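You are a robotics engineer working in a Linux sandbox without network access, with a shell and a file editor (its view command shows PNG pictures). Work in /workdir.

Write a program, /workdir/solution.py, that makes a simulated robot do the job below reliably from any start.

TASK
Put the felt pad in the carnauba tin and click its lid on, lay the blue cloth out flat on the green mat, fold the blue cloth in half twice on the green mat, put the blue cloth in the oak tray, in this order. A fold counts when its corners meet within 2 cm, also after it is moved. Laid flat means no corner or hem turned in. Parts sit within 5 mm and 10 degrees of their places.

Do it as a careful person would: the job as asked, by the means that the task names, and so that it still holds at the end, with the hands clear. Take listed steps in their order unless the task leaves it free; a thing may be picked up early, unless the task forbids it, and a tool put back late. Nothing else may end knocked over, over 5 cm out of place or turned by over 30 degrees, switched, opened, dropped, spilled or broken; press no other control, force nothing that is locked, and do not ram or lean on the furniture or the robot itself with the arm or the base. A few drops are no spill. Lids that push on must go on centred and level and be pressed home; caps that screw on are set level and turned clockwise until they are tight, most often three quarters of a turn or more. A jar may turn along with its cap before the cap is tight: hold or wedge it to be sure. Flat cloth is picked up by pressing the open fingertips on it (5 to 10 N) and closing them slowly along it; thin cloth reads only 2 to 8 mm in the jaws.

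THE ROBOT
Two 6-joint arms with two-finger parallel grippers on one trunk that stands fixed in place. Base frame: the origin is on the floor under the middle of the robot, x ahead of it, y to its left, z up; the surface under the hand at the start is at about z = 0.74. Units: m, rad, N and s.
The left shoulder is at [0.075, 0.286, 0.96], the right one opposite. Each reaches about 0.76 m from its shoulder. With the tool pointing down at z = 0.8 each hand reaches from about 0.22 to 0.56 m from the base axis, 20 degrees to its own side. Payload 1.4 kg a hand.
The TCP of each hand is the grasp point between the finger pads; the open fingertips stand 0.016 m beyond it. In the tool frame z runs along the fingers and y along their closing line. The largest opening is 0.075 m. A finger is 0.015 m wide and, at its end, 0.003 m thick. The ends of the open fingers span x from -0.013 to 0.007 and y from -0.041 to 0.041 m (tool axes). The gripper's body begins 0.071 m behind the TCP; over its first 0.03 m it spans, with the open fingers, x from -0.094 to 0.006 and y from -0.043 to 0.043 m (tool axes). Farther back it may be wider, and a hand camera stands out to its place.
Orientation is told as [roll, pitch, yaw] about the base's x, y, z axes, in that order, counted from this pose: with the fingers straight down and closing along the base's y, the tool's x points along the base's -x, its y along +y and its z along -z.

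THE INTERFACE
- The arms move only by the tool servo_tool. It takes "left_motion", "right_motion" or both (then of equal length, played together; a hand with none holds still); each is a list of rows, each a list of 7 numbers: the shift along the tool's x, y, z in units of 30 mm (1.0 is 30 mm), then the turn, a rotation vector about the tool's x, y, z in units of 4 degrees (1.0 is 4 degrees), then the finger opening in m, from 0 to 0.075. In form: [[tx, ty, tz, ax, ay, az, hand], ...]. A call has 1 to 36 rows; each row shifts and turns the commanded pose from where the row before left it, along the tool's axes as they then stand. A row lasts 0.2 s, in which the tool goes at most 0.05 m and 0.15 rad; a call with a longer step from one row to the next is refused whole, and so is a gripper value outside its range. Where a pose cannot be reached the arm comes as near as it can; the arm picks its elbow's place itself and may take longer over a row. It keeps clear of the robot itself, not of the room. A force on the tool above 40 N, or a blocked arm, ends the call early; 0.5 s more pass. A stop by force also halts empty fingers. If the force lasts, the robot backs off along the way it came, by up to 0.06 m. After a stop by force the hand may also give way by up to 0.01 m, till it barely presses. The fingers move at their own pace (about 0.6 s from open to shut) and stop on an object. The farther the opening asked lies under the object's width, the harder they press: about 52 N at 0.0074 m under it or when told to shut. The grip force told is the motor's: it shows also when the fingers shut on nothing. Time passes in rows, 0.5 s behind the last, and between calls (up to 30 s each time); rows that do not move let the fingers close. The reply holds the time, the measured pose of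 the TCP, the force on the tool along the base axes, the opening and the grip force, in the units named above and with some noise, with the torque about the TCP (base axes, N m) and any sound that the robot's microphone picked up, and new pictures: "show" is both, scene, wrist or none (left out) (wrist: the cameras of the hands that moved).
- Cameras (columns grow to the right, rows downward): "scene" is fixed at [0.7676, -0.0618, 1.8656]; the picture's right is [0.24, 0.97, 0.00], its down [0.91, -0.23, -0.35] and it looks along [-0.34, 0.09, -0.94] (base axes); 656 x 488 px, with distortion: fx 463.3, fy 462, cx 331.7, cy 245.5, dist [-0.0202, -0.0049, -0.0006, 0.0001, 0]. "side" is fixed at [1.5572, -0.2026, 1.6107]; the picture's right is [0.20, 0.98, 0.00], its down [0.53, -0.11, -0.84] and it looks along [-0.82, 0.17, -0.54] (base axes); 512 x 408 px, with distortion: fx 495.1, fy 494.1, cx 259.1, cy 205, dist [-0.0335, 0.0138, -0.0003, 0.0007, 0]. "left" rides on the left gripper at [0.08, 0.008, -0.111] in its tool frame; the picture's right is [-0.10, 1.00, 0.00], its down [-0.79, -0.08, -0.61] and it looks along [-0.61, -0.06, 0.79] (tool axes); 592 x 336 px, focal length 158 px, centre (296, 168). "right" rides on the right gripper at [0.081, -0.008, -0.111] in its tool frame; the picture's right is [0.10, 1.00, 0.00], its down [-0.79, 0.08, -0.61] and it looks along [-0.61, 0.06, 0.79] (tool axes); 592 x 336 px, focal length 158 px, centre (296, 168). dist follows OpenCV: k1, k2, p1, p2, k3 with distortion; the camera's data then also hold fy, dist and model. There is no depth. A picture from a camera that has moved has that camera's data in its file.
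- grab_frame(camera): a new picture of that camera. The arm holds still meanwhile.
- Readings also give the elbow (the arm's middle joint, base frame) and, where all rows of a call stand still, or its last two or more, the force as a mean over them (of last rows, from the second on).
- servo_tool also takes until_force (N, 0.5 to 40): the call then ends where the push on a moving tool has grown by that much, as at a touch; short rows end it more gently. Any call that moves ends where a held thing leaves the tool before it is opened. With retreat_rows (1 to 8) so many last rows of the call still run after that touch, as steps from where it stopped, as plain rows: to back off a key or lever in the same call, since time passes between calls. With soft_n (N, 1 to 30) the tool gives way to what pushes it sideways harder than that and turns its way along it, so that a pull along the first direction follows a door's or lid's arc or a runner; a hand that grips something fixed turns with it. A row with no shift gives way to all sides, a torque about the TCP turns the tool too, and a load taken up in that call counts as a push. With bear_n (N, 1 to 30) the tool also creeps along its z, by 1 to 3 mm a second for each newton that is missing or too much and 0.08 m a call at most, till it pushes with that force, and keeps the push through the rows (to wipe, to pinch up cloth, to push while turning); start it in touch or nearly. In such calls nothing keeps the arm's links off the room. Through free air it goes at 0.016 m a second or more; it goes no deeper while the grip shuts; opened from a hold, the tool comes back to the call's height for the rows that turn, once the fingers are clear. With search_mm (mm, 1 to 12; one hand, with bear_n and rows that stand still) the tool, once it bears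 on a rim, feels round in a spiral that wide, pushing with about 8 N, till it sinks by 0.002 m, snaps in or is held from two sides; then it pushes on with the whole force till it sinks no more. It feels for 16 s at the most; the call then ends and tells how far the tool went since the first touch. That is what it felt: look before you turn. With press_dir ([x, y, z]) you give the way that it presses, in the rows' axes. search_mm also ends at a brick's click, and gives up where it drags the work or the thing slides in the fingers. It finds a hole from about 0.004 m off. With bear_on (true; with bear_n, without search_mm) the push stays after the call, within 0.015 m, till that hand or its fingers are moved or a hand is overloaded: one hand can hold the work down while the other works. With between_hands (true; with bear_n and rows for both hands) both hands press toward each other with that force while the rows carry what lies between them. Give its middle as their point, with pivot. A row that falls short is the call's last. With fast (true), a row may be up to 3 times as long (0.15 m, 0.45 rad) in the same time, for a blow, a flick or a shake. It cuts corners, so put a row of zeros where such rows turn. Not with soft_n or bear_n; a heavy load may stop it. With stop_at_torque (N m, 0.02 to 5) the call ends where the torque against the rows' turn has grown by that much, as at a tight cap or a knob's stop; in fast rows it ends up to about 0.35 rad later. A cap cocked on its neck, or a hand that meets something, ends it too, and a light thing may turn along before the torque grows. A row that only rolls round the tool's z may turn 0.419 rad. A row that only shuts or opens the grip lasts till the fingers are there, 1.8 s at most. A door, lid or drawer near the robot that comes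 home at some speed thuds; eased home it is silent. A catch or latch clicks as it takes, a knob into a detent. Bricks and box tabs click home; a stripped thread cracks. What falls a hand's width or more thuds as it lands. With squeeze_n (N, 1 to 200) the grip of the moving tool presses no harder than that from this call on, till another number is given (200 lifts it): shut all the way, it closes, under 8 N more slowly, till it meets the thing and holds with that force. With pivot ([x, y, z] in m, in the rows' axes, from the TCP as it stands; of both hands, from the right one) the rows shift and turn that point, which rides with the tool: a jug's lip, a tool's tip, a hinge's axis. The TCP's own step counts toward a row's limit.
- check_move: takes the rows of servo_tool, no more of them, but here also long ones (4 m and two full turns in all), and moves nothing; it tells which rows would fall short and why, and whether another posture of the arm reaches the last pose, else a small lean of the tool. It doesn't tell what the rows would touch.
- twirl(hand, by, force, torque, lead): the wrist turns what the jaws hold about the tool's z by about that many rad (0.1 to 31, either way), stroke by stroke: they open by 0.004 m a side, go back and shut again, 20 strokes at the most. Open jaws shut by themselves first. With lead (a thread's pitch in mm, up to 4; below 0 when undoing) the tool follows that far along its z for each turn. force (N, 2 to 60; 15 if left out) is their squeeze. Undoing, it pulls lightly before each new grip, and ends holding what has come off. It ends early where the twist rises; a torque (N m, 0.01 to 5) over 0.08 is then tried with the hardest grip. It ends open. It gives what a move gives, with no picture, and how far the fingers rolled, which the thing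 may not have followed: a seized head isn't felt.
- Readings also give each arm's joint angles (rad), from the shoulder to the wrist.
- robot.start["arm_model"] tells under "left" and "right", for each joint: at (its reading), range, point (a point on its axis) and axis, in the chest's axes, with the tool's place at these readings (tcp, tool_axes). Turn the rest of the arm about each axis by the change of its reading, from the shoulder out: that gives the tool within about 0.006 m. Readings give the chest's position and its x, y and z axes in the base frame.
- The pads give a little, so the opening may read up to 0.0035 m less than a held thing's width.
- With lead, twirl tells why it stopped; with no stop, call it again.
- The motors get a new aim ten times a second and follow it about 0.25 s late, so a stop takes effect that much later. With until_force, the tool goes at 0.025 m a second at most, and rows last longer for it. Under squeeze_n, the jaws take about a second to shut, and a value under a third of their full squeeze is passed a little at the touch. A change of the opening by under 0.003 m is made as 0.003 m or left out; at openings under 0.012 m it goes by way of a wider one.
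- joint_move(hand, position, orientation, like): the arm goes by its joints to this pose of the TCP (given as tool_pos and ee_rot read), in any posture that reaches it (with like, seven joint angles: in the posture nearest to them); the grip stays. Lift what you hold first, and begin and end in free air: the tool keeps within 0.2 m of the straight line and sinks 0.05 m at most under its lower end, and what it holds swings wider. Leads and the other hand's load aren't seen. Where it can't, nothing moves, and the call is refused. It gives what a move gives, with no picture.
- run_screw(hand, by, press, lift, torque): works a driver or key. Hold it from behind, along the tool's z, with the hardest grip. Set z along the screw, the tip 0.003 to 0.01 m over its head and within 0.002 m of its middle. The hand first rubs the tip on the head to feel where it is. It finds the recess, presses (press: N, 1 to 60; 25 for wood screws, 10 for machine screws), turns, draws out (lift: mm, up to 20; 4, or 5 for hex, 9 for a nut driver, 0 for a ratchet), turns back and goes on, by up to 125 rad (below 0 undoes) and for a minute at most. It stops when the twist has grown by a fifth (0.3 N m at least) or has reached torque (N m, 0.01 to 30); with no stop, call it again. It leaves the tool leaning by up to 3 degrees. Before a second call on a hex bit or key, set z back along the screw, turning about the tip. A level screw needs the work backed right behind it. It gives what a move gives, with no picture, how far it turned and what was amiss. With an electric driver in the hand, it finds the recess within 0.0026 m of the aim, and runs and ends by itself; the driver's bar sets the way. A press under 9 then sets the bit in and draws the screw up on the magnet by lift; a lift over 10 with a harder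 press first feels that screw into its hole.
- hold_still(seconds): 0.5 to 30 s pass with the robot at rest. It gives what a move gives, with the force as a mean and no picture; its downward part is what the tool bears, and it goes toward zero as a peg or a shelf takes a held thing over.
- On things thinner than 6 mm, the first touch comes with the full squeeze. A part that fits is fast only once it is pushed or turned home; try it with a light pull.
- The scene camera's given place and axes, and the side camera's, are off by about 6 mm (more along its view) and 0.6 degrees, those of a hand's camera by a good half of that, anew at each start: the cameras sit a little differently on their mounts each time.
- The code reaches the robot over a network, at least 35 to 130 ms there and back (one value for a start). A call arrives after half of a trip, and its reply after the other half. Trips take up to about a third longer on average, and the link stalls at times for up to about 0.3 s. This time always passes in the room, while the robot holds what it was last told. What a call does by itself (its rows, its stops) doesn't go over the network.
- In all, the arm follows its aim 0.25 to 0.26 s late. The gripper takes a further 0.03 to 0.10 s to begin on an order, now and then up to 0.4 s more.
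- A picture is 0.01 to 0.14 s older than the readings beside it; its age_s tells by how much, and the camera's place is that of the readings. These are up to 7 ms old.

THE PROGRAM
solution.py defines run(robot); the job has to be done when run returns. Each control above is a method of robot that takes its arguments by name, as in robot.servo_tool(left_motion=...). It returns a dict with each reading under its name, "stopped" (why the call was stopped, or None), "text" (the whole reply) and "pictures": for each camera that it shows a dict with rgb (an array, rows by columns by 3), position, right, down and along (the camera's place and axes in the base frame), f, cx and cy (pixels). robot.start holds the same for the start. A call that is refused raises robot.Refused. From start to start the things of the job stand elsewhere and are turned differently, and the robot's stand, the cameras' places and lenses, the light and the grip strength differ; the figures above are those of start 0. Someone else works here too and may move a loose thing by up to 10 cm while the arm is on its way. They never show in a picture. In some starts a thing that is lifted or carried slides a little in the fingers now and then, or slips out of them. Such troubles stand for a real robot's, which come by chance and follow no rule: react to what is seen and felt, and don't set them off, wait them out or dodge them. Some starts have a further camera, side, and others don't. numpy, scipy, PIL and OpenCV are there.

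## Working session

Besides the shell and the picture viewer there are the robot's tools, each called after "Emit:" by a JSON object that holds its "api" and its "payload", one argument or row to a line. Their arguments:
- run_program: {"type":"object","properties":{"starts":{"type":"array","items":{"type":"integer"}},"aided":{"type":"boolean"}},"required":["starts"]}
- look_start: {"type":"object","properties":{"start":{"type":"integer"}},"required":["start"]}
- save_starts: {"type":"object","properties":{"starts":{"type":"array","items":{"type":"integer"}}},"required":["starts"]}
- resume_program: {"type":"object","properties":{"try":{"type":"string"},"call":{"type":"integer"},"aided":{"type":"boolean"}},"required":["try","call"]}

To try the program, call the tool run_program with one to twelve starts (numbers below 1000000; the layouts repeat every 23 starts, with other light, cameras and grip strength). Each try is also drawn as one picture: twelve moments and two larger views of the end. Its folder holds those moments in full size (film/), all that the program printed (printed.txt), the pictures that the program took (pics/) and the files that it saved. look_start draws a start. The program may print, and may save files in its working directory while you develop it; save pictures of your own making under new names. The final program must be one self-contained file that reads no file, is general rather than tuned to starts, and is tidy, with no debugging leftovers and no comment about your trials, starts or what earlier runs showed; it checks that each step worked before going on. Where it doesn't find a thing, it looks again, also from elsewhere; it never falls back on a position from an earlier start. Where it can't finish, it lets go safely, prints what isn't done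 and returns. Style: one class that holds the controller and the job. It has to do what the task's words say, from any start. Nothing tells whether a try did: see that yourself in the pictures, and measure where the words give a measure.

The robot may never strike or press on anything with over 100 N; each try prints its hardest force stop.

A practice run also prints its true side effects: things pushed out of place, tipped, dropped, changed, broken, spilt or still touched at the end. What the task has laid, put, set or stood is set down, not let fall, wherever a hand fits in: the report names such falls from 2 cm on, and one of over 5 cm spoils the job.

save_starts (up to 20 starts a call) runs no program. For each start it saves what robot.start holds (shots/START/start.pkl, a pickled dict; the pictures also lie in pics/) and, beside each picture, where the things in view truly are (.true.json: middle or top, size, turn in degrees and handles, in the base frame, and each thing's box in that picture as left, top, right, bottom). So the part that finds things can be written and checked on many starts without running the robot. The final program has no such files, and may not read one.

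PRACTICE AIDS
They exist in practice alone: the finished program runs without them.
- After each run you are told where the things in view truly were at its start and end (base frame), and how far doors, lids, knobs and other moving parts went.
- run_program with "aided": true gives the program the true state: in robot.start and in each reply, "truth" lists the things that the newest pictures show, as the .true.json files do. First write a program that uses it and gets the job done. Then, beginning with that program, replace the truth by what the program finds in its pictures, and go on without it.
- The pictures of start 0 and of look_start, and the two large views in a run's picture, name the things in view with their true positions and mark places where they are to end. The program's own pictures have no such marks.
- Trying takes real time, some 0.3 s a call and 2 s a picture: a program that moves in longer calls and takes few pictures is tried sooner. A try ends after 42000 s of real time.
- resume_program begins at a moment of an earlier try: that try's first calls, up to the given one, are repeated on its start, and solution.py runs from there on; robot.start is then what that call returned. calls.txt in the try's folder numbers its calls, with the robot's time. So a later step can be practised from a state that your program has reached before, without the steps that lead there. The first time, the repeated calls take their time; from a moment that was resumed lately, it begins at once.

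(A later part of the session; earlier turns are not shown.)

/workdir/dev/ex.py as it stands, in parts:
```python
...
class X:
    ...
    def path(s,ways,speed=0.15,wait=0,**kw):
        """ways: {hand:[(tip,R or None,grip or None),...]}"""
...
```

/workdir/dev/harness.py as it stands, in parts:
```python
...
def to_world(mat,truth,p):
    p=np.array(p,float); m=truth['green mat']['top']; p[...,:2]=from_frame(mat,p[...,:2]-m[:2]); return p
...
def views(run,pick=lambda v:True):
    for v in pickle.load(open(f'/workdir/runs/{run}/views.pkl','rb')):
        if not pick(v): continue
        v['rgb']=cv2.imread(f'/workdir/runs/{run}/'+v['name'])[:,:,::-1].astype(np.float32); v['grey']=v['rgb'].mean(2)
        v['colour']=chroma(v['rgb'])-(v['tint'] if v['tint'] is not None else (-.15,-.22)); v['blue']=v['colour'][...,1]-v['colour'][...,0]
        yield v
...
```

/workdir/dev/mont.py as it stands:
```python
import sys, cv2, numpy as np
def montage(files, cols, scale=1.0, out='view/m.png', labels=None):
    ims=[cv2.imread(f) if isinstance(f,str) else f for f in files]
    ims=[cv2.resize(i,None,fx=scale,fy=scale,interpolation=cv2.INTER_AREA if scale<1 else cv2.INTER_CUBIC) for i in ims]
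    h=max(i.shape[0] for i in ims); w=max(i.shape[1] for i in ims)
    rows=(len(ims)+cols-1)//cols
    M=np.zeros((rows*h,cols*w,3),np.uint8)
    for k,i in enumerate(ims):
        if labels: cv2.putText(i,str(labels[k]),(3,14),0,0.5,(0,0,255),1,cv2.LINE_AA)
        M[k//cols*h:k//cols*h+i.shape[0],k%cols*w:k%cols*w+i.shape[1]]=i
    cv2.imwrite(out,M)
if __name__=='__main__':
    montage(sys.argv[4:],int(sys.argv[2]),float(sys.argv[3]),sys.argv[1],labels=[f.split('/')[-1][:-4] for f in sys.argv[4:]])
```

```bash
cd /workdir && for s in 1 ; do echo == $s; cut -c1-150 runs/064_start$s/log.txt | sed -n 8,70p; ls runs/064_start$s/v | head -60; done
```

```text
== 1
fit right px 0.15269763171995682 cpu 0.2 [-0.3  0.1  0.6  0.1 -0.9  0.4 -0.2  0.2  0.1 -0.2  0.4 -0.5  0.2  0.1 -0.3 -0.5  0.5 -0.4  0.2 -0.9  0.1 -0.
#20 t26+5.0 park l[0.179 0.55  0.98 ] F[ 0 -1  0] w74.9 g0 r[ 0.181 -0.548  0.981] F[-1  0  1] w74.9 g0 
#23 t29+3.2 see_tin r[ 0.364 -0.572  0.828] F[-1  0  0] w74.9 g0 
#25 t31+2.3 park r[ 0.181 -0.551  0.98 ] F[ 0  1 -1] w74.9 g0 
#27 t35+3.8 fetch r[ 0.478 -0.493  0.782] F[0 0 0] w55.0 g0 
#29 t38+3.2 park r[ 0.181 -0.552  0.979] F[ 1 -2  2] w74.9 g0 
#31 t42+4.3 fetch r[ 0.547 -0.532  0.784] F[ 0 -1  0] w55.0 g0 
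#33 t44+1.1 settle r[ 0.542 -0.528  0.769] F[ 1 -1  0] w55.0 g0 
#34 t44+1.0 settle r[ 0.544 -0.53   0.772] F[-1  0  0] w55.0 g0 
#35 t46+1.0 settle r[ 0.546 -0.53   0.765] F[0 0 1] w55.0 g0 
#36 t46+1.0 settle r[ 0.543 -0.529  0.758] F[ 0 -1  0] w55.0 g0 
#37 t49+2.2 fetch r[ 0.542 -0.53   0.755] F[-3  2  1] w34.2 g10 
#38 t50+1.0 fetch r[ 0.542 -0.528  0.785] F[-3  0 -1] w34.6 g9 
#39 t53+3.0 bring r[ 0.363 -0.571  0.805] F[0 0 0] w34.6 g10 
#41 t54+1.1 settle r[ 0.364 -0.572  0.805] F[ 0 -1  0] w34.6 g10 
#42 t55+1.0 settle r[ 0.364 -0.573  0.804] F[1 0 0] w34.6 g10 
#43 t56+1.0 settle r[ 0.364 -0.572  0.803] F[-1  1  0] w34.2 g10 
#44 t57+1.0 settle r[ 0.364 -0.572  0.792] F[0 0 1] w34.2 g10 
#45 t58+1.0 settle r[ 0.364 -0.572  0.789] F[ 0 -1  0] w34.6 g10 
#46 t63+5.6 sweep r[ 0.364 -0.572  0.789] F[0 0 5] w38.4 g0 
#47 t65+1.2 sweep r[ 0.357 -0.566  0.832] F[0 1 0] w48.3 g0 
#48 t66+1.9 see_tin r[ 0.364 -0.572  0.826] F[0 0 0] w74.9 g0 
OFF pad t66 [0,-2,8]
#50 t69+2.3 park r[ 0.182 -0.55   0.979] F[-1  0  0] w74.9 g0 
#52 t72+3.5 fetch r[ 0.439 -0.637  0.787] F[1 0 1] w72.0 g0 
#54 t74+1.2 settle r[ 0.438 -0.634  0.776] F[ 0 -1  0] w72.0 g0 
#55 t74+1.0 settle r[ 0.44  -0.634  0.768] F[ 0 -1 -1] w72.0 g0 
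#56 t76+1.0 settle r[ 0.439 -0.634  0.763] F[0 0 1] w72.0 g0 
#57 t77+1.5 fetch r[ 0.439 -0.634  0.763] F[1 0 2] w55.4 g53 
#58 t78+1.0 fetch r[ 0.437 -0.631  0.778] F[-1  1  0] w55.4 g53 
#59 t81+3.0 bring r[ 0.352 -0.567  0.804] F[ 1 -2 -1] w55.4 g53 
#61 t82+1.2 seat_lid r[ 0.346 -0.562  0.812] F[ 2 -1  0] w55.4 g53 
#62 t83+1.0 settle r[ 0.346 -0.563  0.804] F[0 0 0] w55.4 g53 
#63 t84+1.0 settle r[ 0.345 -0.561  0.798] F[0 0 0] w55.4 g53 
#64 t85+1.0 settle r[ 0.351 -0.567  0.795] F[0 1 0] w55.4 g53 
#65 t86+1.0 settle r[ 0.354 -0.57   0.797] F[-1  1  0] w55.4 g53 
#66 t89+3.2 seat_lid r[ 0.352 -0.568  0.78 ] F[0 1 0] w55.4 g54 
OFF seat -5.2
#67 t90+1.0 press_home r[ 0.345 -0.562  0.764] F[-2  1  2] w55.4 g53 
#68 t91+1.0 press_home r[ 0.345 -0.562  0.764] F[0 0 6] w55.4 g53 
#69 t92+1.0 press_home r[ 0.345 -0.561  0.763] F[-2  0  9] w55.4 g53 
#70 t93+1.0 press_home r[ 0.344 -0.561  0.762] F[-1  0 14] w55.4 g52 
#71 t94+1.0 press_home r[ 0.344 -0.561  0.761] F[-1 -1 17] w55.4 g53 
#72 t95+1.0 press_home r[ 0.344 -0.561  0.761] F[ 0 -2 22] w55.4 g53 
#73 t96+1.0 press_home r[ 0.343 -0.56   0.759] F[ 0 -1 26] w55.4 g53 
#74 t97+0.9 press_home r[ 0.342 -0.559  0.758] F[ 0 -2 30] w55.4 g52 
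#75 t98+1.0 press_home r[ 0.34  -0.558  0.755] F[ 0 -2 32] w55.4 g53 
#76 t99+1.0 press_home r[ 0.34  -0.558  0.754] F[ 0 -1 35] w55.4 g53 
OFF click 45 False
#77 t101+1.4 press_home r[ 0.348 -0.564  0.773] F[-1  1  0] w55.4 g53 
#78 t102+1.2 put_lid_on r[ 0.349 -0.566  0.811] F[ 0 -1  0] w55.4 g52 
#79 t104+2.4 bring r[ 0.351 -0.568  0.806] F[0 1 0] w55.4 g53 
#81 t106+1.3 seat_lid r[ 0.345 -0.56   0.81 ] F[ 0 -1  0] w55.4 g53 
#82 t107+1.0 settle r[ 0.346 -0.561  0.804] F[ 0 -1  0] w55.4 g53 
#83 t108+1.0 settle r[ 0.345 -0.559  0.797] F[0 0 0] w55.4 g52 
#84 t109+1.0 settle r[ 0.35  -0.564  0.794] F[-1  1  1] w55.4 g53 
#85 t110+1.0 settle r[ 0.355 -0.567  0.797] F[-2  1  0] w55.4 g53 
#86 t111+1.0 settle r[ 0.355 -0.567  0.797] F[0 0 0] w55.4 g52 
#87 t114+3.2 seat_lid r[ 0.352 -0.566  0.781] F[ 0 -1  0] w55.4 g52 
OFF seat -4.7
#88 t115+1.0 press_home r[ 0.346 -0.56   0.764] F[ 0 -1  1] w55.4 g52 
#89 t116+0.9 press_home r[ 0.345 -0.56   0.763] F[0 0 5] w55.4 g53 
#90 t117+1.0 press_home r[ 0.344 -0.56   0.762] F[ 1  0 10] w55.4 g53 
001_left_calibrate.png
002_right_calibrate.png
004_scene_calibrate.png
006_left_calibrate.png
007_right_calibrate.png
009_left_calibrate.png
010_right_calibrate.png
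012_left_calibrate.png
013_right_calibrate.png
015_left_calibrate.png
016_right_calibrate.png
018_left_calibrate.png
019_right_calibrate.png
021_scene_views_of.png
022_scene_views_of.png
024_right_see_tin.png
026_scene_views_of.png
028_right_fetch.png
030_scene_views_of.png
032_right_fetch.png
040_right_bring.png
049_right_see_tin.png
051_scene_views_of.png
053_right_fetch.png
060_right_bring.png
080_right_bring.png
101_right_bring.png
121_right_bring.png
141_right_bring.png
161_right_bring.png
182_right_put_lid_on.png
184_scene_views_of.png
186_right_fetch.png
188_right_fetch.png
198_right_put_lid_on.png
200_scene_views_of.png
202_right_fetch.png
204_right_fetch.png
214_right_put_lid_on.png
216_scene_views_of.png
218_right_fetch.png
228_right_put_lid_on.png
```

```bash
cd /workdir && cat dev/gv.py dev/wv.py dev/pv.py dev/of.py
```

```text
# rows of wrist crops + scene close-ups: gv.py regex cols size runs...
import sys; sys.path.insert(0,'/workdir/dev')
from harness import *
from mont import montage
def close(v,S,reach=None):
    c=to_world(v['mat'],v['truth'],v['truth']['blue cloth']['own_corners']) if 'blue cloth' in v['truth'] else []; o=cloth_outline(v,v['mat'])
    if o is None: o=rectangle(v['mat'],.6)
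    m=(o.min(0)+o.max(0))/2; r=reach or np.ptp(o,axis=0).max()/2+.02
    im=top(v,m,r,2*r/(S-1))[:S,:S].copy()
    for p in c: cv2.circle(im,tuple(int(x) for x in ((p[:2]-m+r)/(2*r)*S)[::-1]),2,(0,0,255),-1)
    return im
def cell(v,S): return close(v,S) if v['camera']=='scene' else cv2.resize(v['rgb'][60:220,216:376,::-1].astype(np.uint8),(S,S),interpolation=cv2.INTER_CUBIC)
if __name__=='__main__':
    S=int(sys.argv[3]); L=[(cell(v,S),f"{r[:3]}/{r.split('start')[1]}:{v['n']}") for r in sys.argv[4:] for v in views(r,lambda v:re.fullmatch(sys.argv[1],v['tag']))]
    montage([x[0] for x in L],int(sys.argv[2]),1,labels=[x[1] for x in L])
# wrist crops: python3 dev/wv.py regex cols scale runs...
import sys; sys.path.insert(0,'/workdir/dev')
from harness import *
from mont import montage
L=[(v['rgb'][60:230,196:396,::-1].astype(np.uint8).copy(),f"{r[:3]}:{v['n']}{v['tag']}") for r in sys.argv[4:] for v in views(r,lambda v:v['camera'] in SIDE and re.fullmatch(sys.argv[1],v['tag']))]
montage([x[0] for x in L],int(sys.argv[2]),float(sys.argv[3]),labels=[x[1] for x in L])
import sys; sys.path.insert(0,'/workdir/dev')
from harness import *
import glob
R=sorted(os.path.basename(p) for p in glob.glob('runs/00[678]_*')+glob.glob('runs/034_*')+glob.glob('runs/01[347]_*'))
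seen=set()
for r in R:
    for v in list(views(r,lambda v:v['camera']=='scene' and v['mat'] is not None))[:1]:
        W=lambda n,k='centre':to_world(v['mat'],v['truth'],v['truth'][n][k])[:2]
        w=W('oak tray floor','top'); key=(r.split('_')[1],round(w[1],2))
        if key in seen: continue
        seen.add(key); t0=time.time(); t=find_tray(v,v['mat']); s=f'{r} {time.time()-t0:.1f}s '
        if t is None: print(s,'none'); continue
        s+=f"{((t[:2]-w)*1000).round()} {np.degrees(wrapped(t[2]-bearing(W('oak tray')-w))):.0f}"
        for n,th in (('felt pad',PAD),('carnauba wax tin',TIN),('carnauba tin lid',LID)):
            if n not in v['truth']: continue
            p=find_round(v,th,W(n),.03,level_at(t,W(n)),'wax','felt','metal'); s+=' | '+(f"{((p-W(n))*1000).round()}{look_of(v,p,level_at(t,W(n))+th.height)[0]}" if p is not None else 'none')
        print(s)
import sys,glob,os
for a in sys.argv[1:]:
  for p in sorted(glob.glob(f'/workdir/runs/{a}' if '_' in a else f'/workdir/runs/{a}_*'),key=lambda p:int(p.split('start')[1])):
    r=os.path.basename(p); print(r[:3]+'/'+r.split('start')[1],' | '.join(l[4:].strip() for l in open(p+'/log.txt') if l.startswith(('OFF','RESULT EXC'))).replace('| NL','\n   '))
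```

```bash
cd /workdir && cat dev/mont.py; python3 - <<'E'
import sys; sys.path.insert(0,'dev')
from harness import *
from mont import montage
L=[(v['rgb'][20:260,150:440,::-1].astype(np.uint8).copy(),f"{r[9:]}:{v['n']}{v['tag']}") for r in ('064_start1',) for v in views(r,lambda v:v['camera']=='right' and 20<v['n']<110)]
montage([x[0] for x in L],4,1.3,labels=[x[1] for x in L])
for v in views('064_start1',lambda v:20<v['n']<110):
    print(v['n'],v['tag'],*[to_world(v['mat'],v['truth'],v['truth'][n]['centre']) for n in ('felt pad','carnauba wax tin','carnauba tin lid') if n in v['truth']])
E
```

```text
import sys, cv2, numpy as np
def montage(files, cols, scale=1.0, out='view/m.png', labels=None):
    ims=[cv2.imread(f) if isinstance(f,str) else f for f in files]
    ims=[cv2.resize(i,None,fx=scale,fy=scale,interpolation=cv2.INTER_AREA if scale<1 else cv2.INTER_CUBIC) for i in ims]
    h=max(i.shape[0] for i in ims); w=max(i.shape[1] for i in ims)
    rows=(len(ims)+cols-1)//cols
    M=np.zeros((rows*h,cols*w,3),np.uint8)
    for k,i in enumerate(ims):
        if labels: cv2.putText(i,str(labels[k]),(3,14),0,0.5,(0,0,255),1,cv2.LINE_AA)
        M[k//cols*h:k//cols*h+i.shape[0],k%cols*w:k%cols*w+i.shape[1]]=i
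    cv2.imwrite(out,M)
if __name__=='__main__':
    montage(sys.argv[4:],int(sys.argv[2]),float(sys.argv[3]),sys.argv[1],labels=[f.split('/')[-1][:-4] for f in sys.argv[4:]])
21 views_of [ 0.476 -0.492  0.757] [ 0.366 -0.574  0.769] [ 0.438 -0.636  0.765]
22 views_of [ 0.476 -0.492  0.757] [ 0.366 -0.574  0.769] [ 0.438 -0.636  0.765]
24 see_tin [ 0.476 -0.492  0.757] [ 0.366 -0.574  0.769] [ 0.438 -0.636  0.765]
26 views_of [ 0.476 -0.492  0.757] [ 0.366 -0.574  0.769] [ 0.438 -0.636  0.765]
28 fetch [ 0.547 -0.53   0.757] [ 0.366 -0.574  0.769] [ 0.438 -0.636  0.765]
30 views_of [ 0.547 -0.53   0.757] [ 0.366 -0.574  0.769] [ 0.438 -0.636  0.765]
32 fetch [ 0.547 -0.53   0.757] [ 0.366 -0.574  0.769] [ 0.438 -0.636  0.765]
40 bring [ 0.368 -0.574  0.808] [ 0.366 -0.574  0.769] [ 0.438 -0.636  0.765]
49 see_tin [ 0.346 -0.563  0.788] [ 0.346 -0.561  0.78 ] [ 0.438 -0.636  0.765]
51 views_of [ 0.346 -0.563  0.788] [ 0.346 -0.561  0.78 ] [ 0.438 -0.636  0.765]
53 fetch [ 0.346 -0.563  0.788] [ 0.346 -0.561  0.78 ] [ 0.438 -0.636  0.765]
60 bring [ 0.313 -0.537  0.788] [ 0.314 -0.536  0.779] [ 0.354 -0.568  0.805]
80 bring [ 0.296 -0.518  0.777] [ 0.301 -0.523  0.771] [ 0.353 -0.569  0.808]
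101 bring [ 0.294 -0.518  0.777] [ 0.298 -0.523  0.771] [ 0.353 -0.571  0.808]
```

View /workdir/view/m.png

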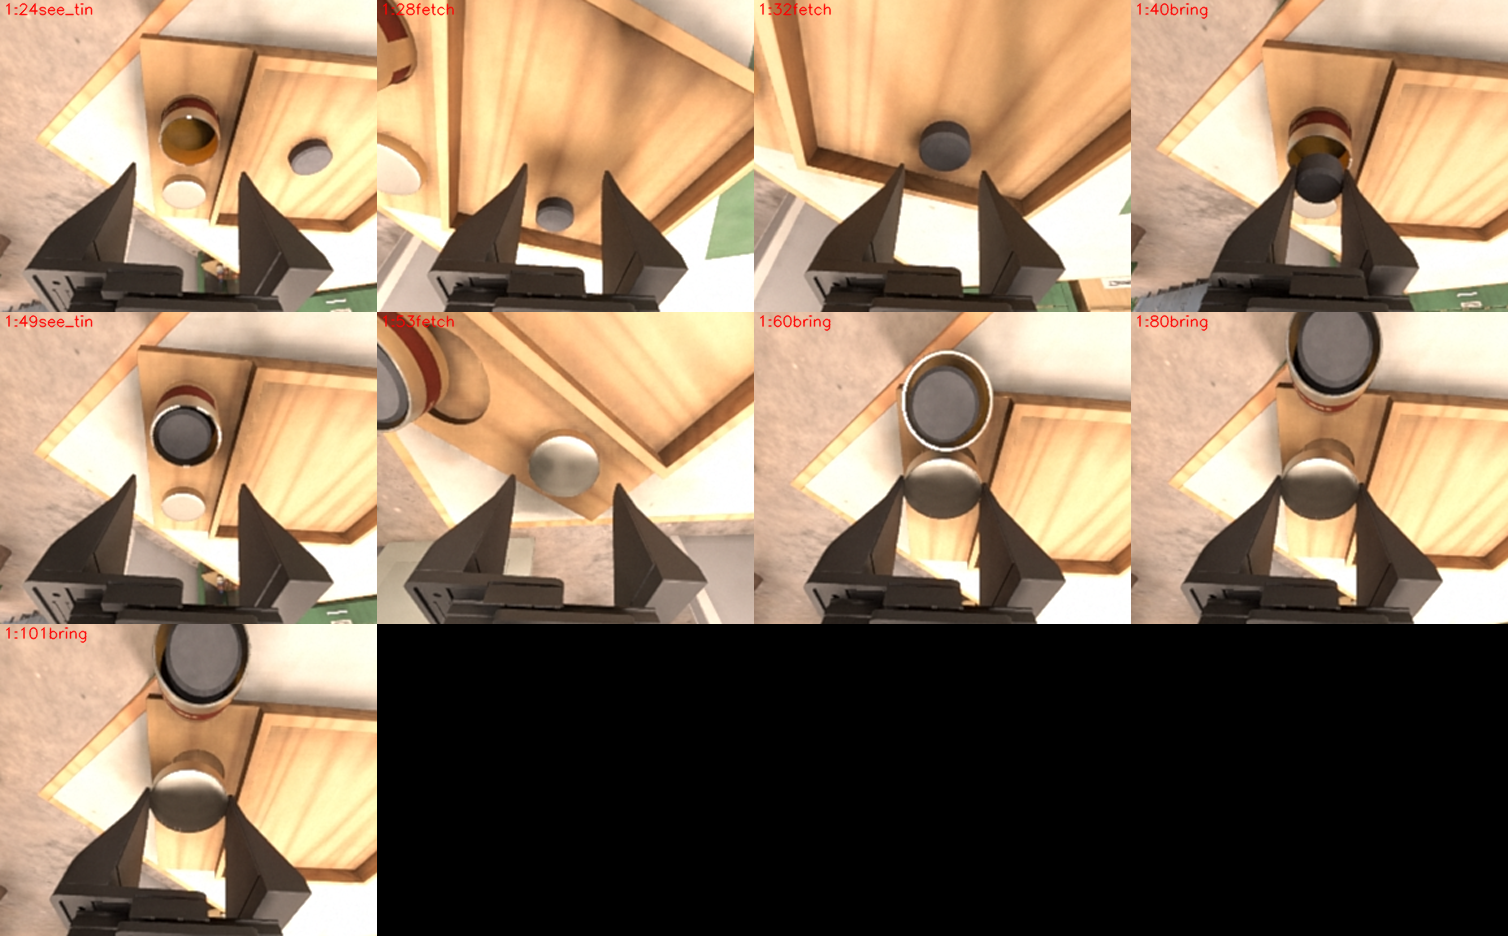

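```bash
cd /workdir && for d in runs/064_start*; do echo == $d; grep -B4 "OFF pad" $d/log.txt | head -3| cut -c1-110; grep -m1 -E "fetch.*w3[0-9]" $d/log.txt; done; python3 - <<'E'
import sys; sys.path.insert(0,'dev')
from harness import *
from mont import montage
L=[(v['rgb'][20:260,150:440,::-1].astype(np.uint8).copy(),f"{r[9:]}:{v['n']}{v['tag']}") for r in ('064_start21','064_start16') for v in list(views(r,lambda v:v['camera']=='right' and 20<v['n']<110))[:10]]
montage([x[0] for x in L],5,1.0,labels=[x[1] for x in L])
for r in ('064_start21','064_start16'):
  for v in list(views(r,lambda v:20<v['n']<110))[:14]:
    print(v['n'],v['tag'],*[to_world(v['mat'],v['truth'],v['truth'][n]['centre']) for n in ('felt pad','carnauba wax tin','carnauba tin lid') if n in v['truth']])
E
grep -B3 -A3 -i "force" runs/064_start13/log.txt | cut -c1-170
```

```text
== runs/064_start1
#45 t58+1.0 settle r[ 0.364 -0.572  0.789] F[ 0 -1  0] w34.6 g10 
#46 t63+5.6 sweep r[ 0.364 -0.572  0.789] F[0 0 5] w38.4 g0 
#47 t65+1.2 sweep r[ 0.357 -0.566  0.832] F[0 1 0] w48.3 g0 
#37 t49+2.2 fetch r[ 0.542 -0.53   0.755] F[-3  2  1] w34.2 g10 
== runs/064_start10
#43 t55+1.0 settle r[ 0.468 -0.53   0.791] F[-1  0  0] w34.3 g12 
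#44 t56+1.0 sweep r[ 0.467 -0.53   0.79 ] F[-1  1  0] w48.3 g0 
#45 t57+1.2 sweep r[ 0.464 -0.528  0.832] F[ 4 -2  1] w48.3 g0 
#36 t48+1.7 fetch r[ 0.479 -0.398  0.756] F[ 2  0 -1] w36.4 g7 
== runs/064_start13
#41 t52+5.6 sweep r[ 0.249 -0.531  0.79 ] F[0 0 5] w39.5 g0 
#42 t52+0.8 sweep r[ 0.251 -0.533  0.793] F[0 0 0] w48.2 g0 stopped in row 2 (right hand): the force on the to
#43 t53+0.8 aim_here r[ 0.25  -0.532  0.792] F[-1  0  0] w45.4 g0  stops so far: 1, the hardest at 40 N
#33 t39+1.7 fetch r[ 0.32  -0.416  0.756] F[0 0 1] w35.8 g8 
== runs/064_start16
#42 t52+1.0 settle r[ 0.435 -0.379  0.789] F[0 0 0] w34.6 g10 
#43 t57+5.6 sweep r[ 0.436 -0.379  0.789] F[1 0 4] w38.7 g0 
#44 t58+1.1 sweep r[ 0.427 -0.377  0.831] F[-2  0 -1] w38.7 g0 
#34 t44+2.4 fetch r[ 0.568 -0.345  0.755] F[ 1 -1  0] w34.6 g11 
== runs/064_start18
#41 t49+1.0 settle r[ 0.505 -0.303  0.791] F[ 1 -1  1] w33.3 g11 
#42 t50+0.9 sweep r[ 0.504 -0.303  0.791] F[-2  1  0] w47.2 g0 
#43 t52+1.2 sweep r[ 0.501 -0.303  0.834] F[0 1 0] w47.2 g0 
#33 t41+1.7 fetch r[ 0.513 -0.439  0.756] F[ 3 -1  0] w35.5 g7 
== runs/064_start19
#41 t51+1.0 settle r[ 0.473 -0.329  0.791] F[0 0 2] w34.6 g11 
#42 t52+1.0 sweep r[ 0.473 -0.329  0.791] F[0 0 4] w48.6 g0 
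#43 t53+1.1 sweep r[ 0.463 -0.328  0.83 ] F[-1 -2  0] w48.6 g0 
#33 t42+2.1 fetch r[ 0.564 -0.431  0.754] F[-3  1  0] w34.9 g12 
== runs/064_start2
#40 t48+0.9 settle r[ 0.356 -0.356  0.791] F[0 0 1] w34.0 g10 
#41 t49+1.2 sweep r[ 0.361 -0.359  0.792] F[0 0 1] w48.0 g0 
#42 t50+1.1 sweep r[ 0.35  -0.356  0.835] F[1 0 0] w48.0 g0 
#32 t40+1.9 fetch r[ 0.389 -0.488  0.757] F[ 2 -1  0] w35.2 g7 
== runs/064_start21
#40 t48+1.0 settle r[ 0.412 -0.429  0.791] F[0 0 1] w33.1 g11 
#41 t53+5.6 sweep r[ 0.412 -0.429  0.79 ] F[ 0 -1  2] w38.1 g0 
#42 t54+1.1 sweep r[ 0.407 -0.427  0.832] F[ 0 -1 -2] w38.1 g0 
#32 t40+1.7 fetch r[ 0.489 -0.316  0.757] F[2 0 0] w35.9 g8 
== runs/064_start22
#40 t49+0.9 settle r[ 0.515 -0.503  0.791] F[ 0 -1  3] w33.5 g11 
#41 t50+1.0 sweep r[ 0.515 -0.503  0.79 ] F[-1  1  0] w47.5 g0 
#42 t51+1.2 sweep r[ 0.512 -0.502  0.83 ] F[-2  1 -1] w47.5 g0 
#32 t40+1.8 fetch r[ 0.478 -0.371  0.755] F[ 2 -1  0] w36.0 g9 
== runs/064_start4
#43 t56+1.0 settle r[ 0.59  -0.199  0.79 ] F[-1  0  0] w33.4 g11 
#44 t61+5.6 sweep r[ 0.591 -0.198  0.791] F[-1 -1  4] w39.3 g0 
#45 t62+1.2 sweep r[ 0.581 -0.201  0.834] F[0 1 0] w47.3 g0 
#35 t46+1.8 fetch r[ 0.403 -0.333  0.758] F[-1  2  0] w35.9 g9 
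== runs/064_start5
#40 t48+0.9 settle r[ 0.371 -0.601  0.791] F[ 1 -1  0] w34.7 g10 
#41 t49+1.0 sweep r[ 0.373 -0.604  0.792] F[0 0 1] w48.7 g0 
#42 t50+1.2 sweep r[ 0.368 -0.599  0.834] F[0 0 0] w48.7 g0 
#32 t40+1.8 fetch r[ 0.447 -0.488  0.757] F[-2  1  0] w35.8 g8 
== runs/064_start7
#41 t52+1.0 settle r[ 0.569 -0.499  0.796] F[2 0 4] w34.3 g10 
#42 t53+1.0 sweep r[ 0.568 -0.499  0.793] F[ 0  0 -2] w48.4 g0 
#43 t54+1.3 sweep r[ 0.555 -0.494  0.833] F[-1  1  0] w48.4 g0 
#33 t43+2.4 fetch r[ 0.438 -0.464  0.757] F[0 0 0] w34.3 g9 
21 views_of [ 0.491 -0.318  0.757] [ 0.414 -0.432  0.769] [ 0.503 -0.467  0.765]
22 views_of [ 0.491 -0.318  0.757] [ 0.414 -0.432  0.769] [ 0.503 -0.467  0.765]
24 see_tin [ 0.491 -0.318  0.757] [ 0.414 -0.432  0.769] [ 0.503 -0.467  0.765]
26 views_of [ 0.491 -0.318  0.757] [ 0.414 -0.432  0.769] [ 0.503 -0.467  0.765]
28 fetch [ 0.491 -0.318  0.757] [ 0.414 -0.432  0.769] [ 0.503 -0.467  0.765]
35 bring [ 0.414 -0.428  0.809] [ 0.414 -0.432  0.769] [ 0.503 -0.467  0.765]
44 see_tin [ 0.413 -0.429  0.811] [ 0.413 -0.43   0.802] [ 0.503 -0.467  0.765]
46 views_of [ 0.181 -0.551  0.964] [ 0.18  -0.551  0.956] [ 0.503 -0.467  0.765]
48 fetch [ 0.498 -0.471  0.802] [ 0.496 -0.473  0.793] [ 0.503 -0.467  0.764]
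50 views_of [ 0.181 -0.55   0.968] [ 0.179 -0.552  0.959] [ 0.503 -0.467  0.765]
52 fetch [ 0.499 -0.47   0.801] [ 0.497 -0.471  0.792] [ 0.503 -0.467  0.764]
54 views_of [ 0.183 -0.55   0.966] [ 0.18  -0.552  0.957] [ 0.503 -0.467  0.765]
56 fetch [ 0.5   -0.469  0.8  ] [ 0.497 -0.471  0.792] [ 0.503 -0.467  0.764]
58 views_of [ 0.182 -0.55   0.967] [ 0.18  -0.552  0.958] [ 0.503 -0.467  0.765]
21 views_of [ 0.57  -0.344  0.757] [ 0.437 -0.378  0.769] [ 0.479 -0.463  0.765]
22 views_of [ 0.57  -0.344  0.757] [ 0.437 -0.378  0.769] [ 0.479 -0.463  0.765]
24 see_tin [ 0.57  -0.344  0.757] [ 0.437 -0.378  0.769] [ 0.479 -0.463  0.765]
26 views_of [ 0.57  -0.344  0.757] [ 0.437 -0.378  0.769] [ 0.479 -0.463  0.765]
28 fetch [ 0.57  -0.344  0.757] [ 0.437 -0.378  0.769] [ 0.479 -0.463  0.765]
37 bring [ 0.439 -0.378  0.809] [ 0.437 -0.378  0.769] [ 0.479 -0.463  0.765]
46 see_tin [ 0.435 -0.376  0.814] [ 0.437 -0.378  0.806] [ 0.479 -0.463  0.765]
48 views_of [ 0.181 -0.545  0.965] [ 0.18  -0.547  0.957] [ 0.479 -0.463  0.765]
50 fetch [ 0.474 -0.465  0.801] [ 0.476 -0.467  0.792] [ 0.479 -0.463  0.764]
52 views_of [ 0.184 -0.55   0.966] [ 0.183 -0.552  0.958] [ 0.479 -0.463  0.765]
54 fetch [ 0.473 -0.465  0.801] [ 0.475 -0.467  0.792] [ 0.479 -0.463  0.764]
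56 fetch [ 0.501 -0.458  0.801] [ 0.5   -0.46   0.793] [ 0.479 -0.463  0.764]
58 fetch [ 0.476 -0.463  0.8  ] [ 0.478 -0.465  0.792] [ 0.479 -0.463  0.764]
60 views_of [ 0.183 -0.55   0.968] [ 0.182 -0.552  0.959] [ 0.479 -0.463  0.765]
#39 t45+1.0 settle r[ 0.25  -0.532  0.795] F[1 0 0] w34.2 g9 
#40 t46+0.9 settle r[ 0.249 -0.531  0.79 ] F[0 0 1] w34.2 g8 
#41 t52+5.6 sweep r[ 0.249 -0.531  0.79 ] F[0 0 5] w39.5 g0 
#42 t52+0.8 sweep r[ 0.251 -0.533  0.793] F[0 0 0] w48.2 g0 stopped in row 2 (right hand): the force on the tool passed its limit at 40 stops so far: 1, the hardest at 40
#43 t53+0.8 aim_here r[ 0.25  -0.532  0.792] F[-1  0  0] w45.4 g0  stops so far: 1, the hardest at 40 N
#44 t55+1.8 see_tin r[ 0.248 -0.53   0.824] F[0 0 0] w75.0 g0  stops so far: 1, the hardest at 40 N
OFF pad t55 [0,1,8]
```

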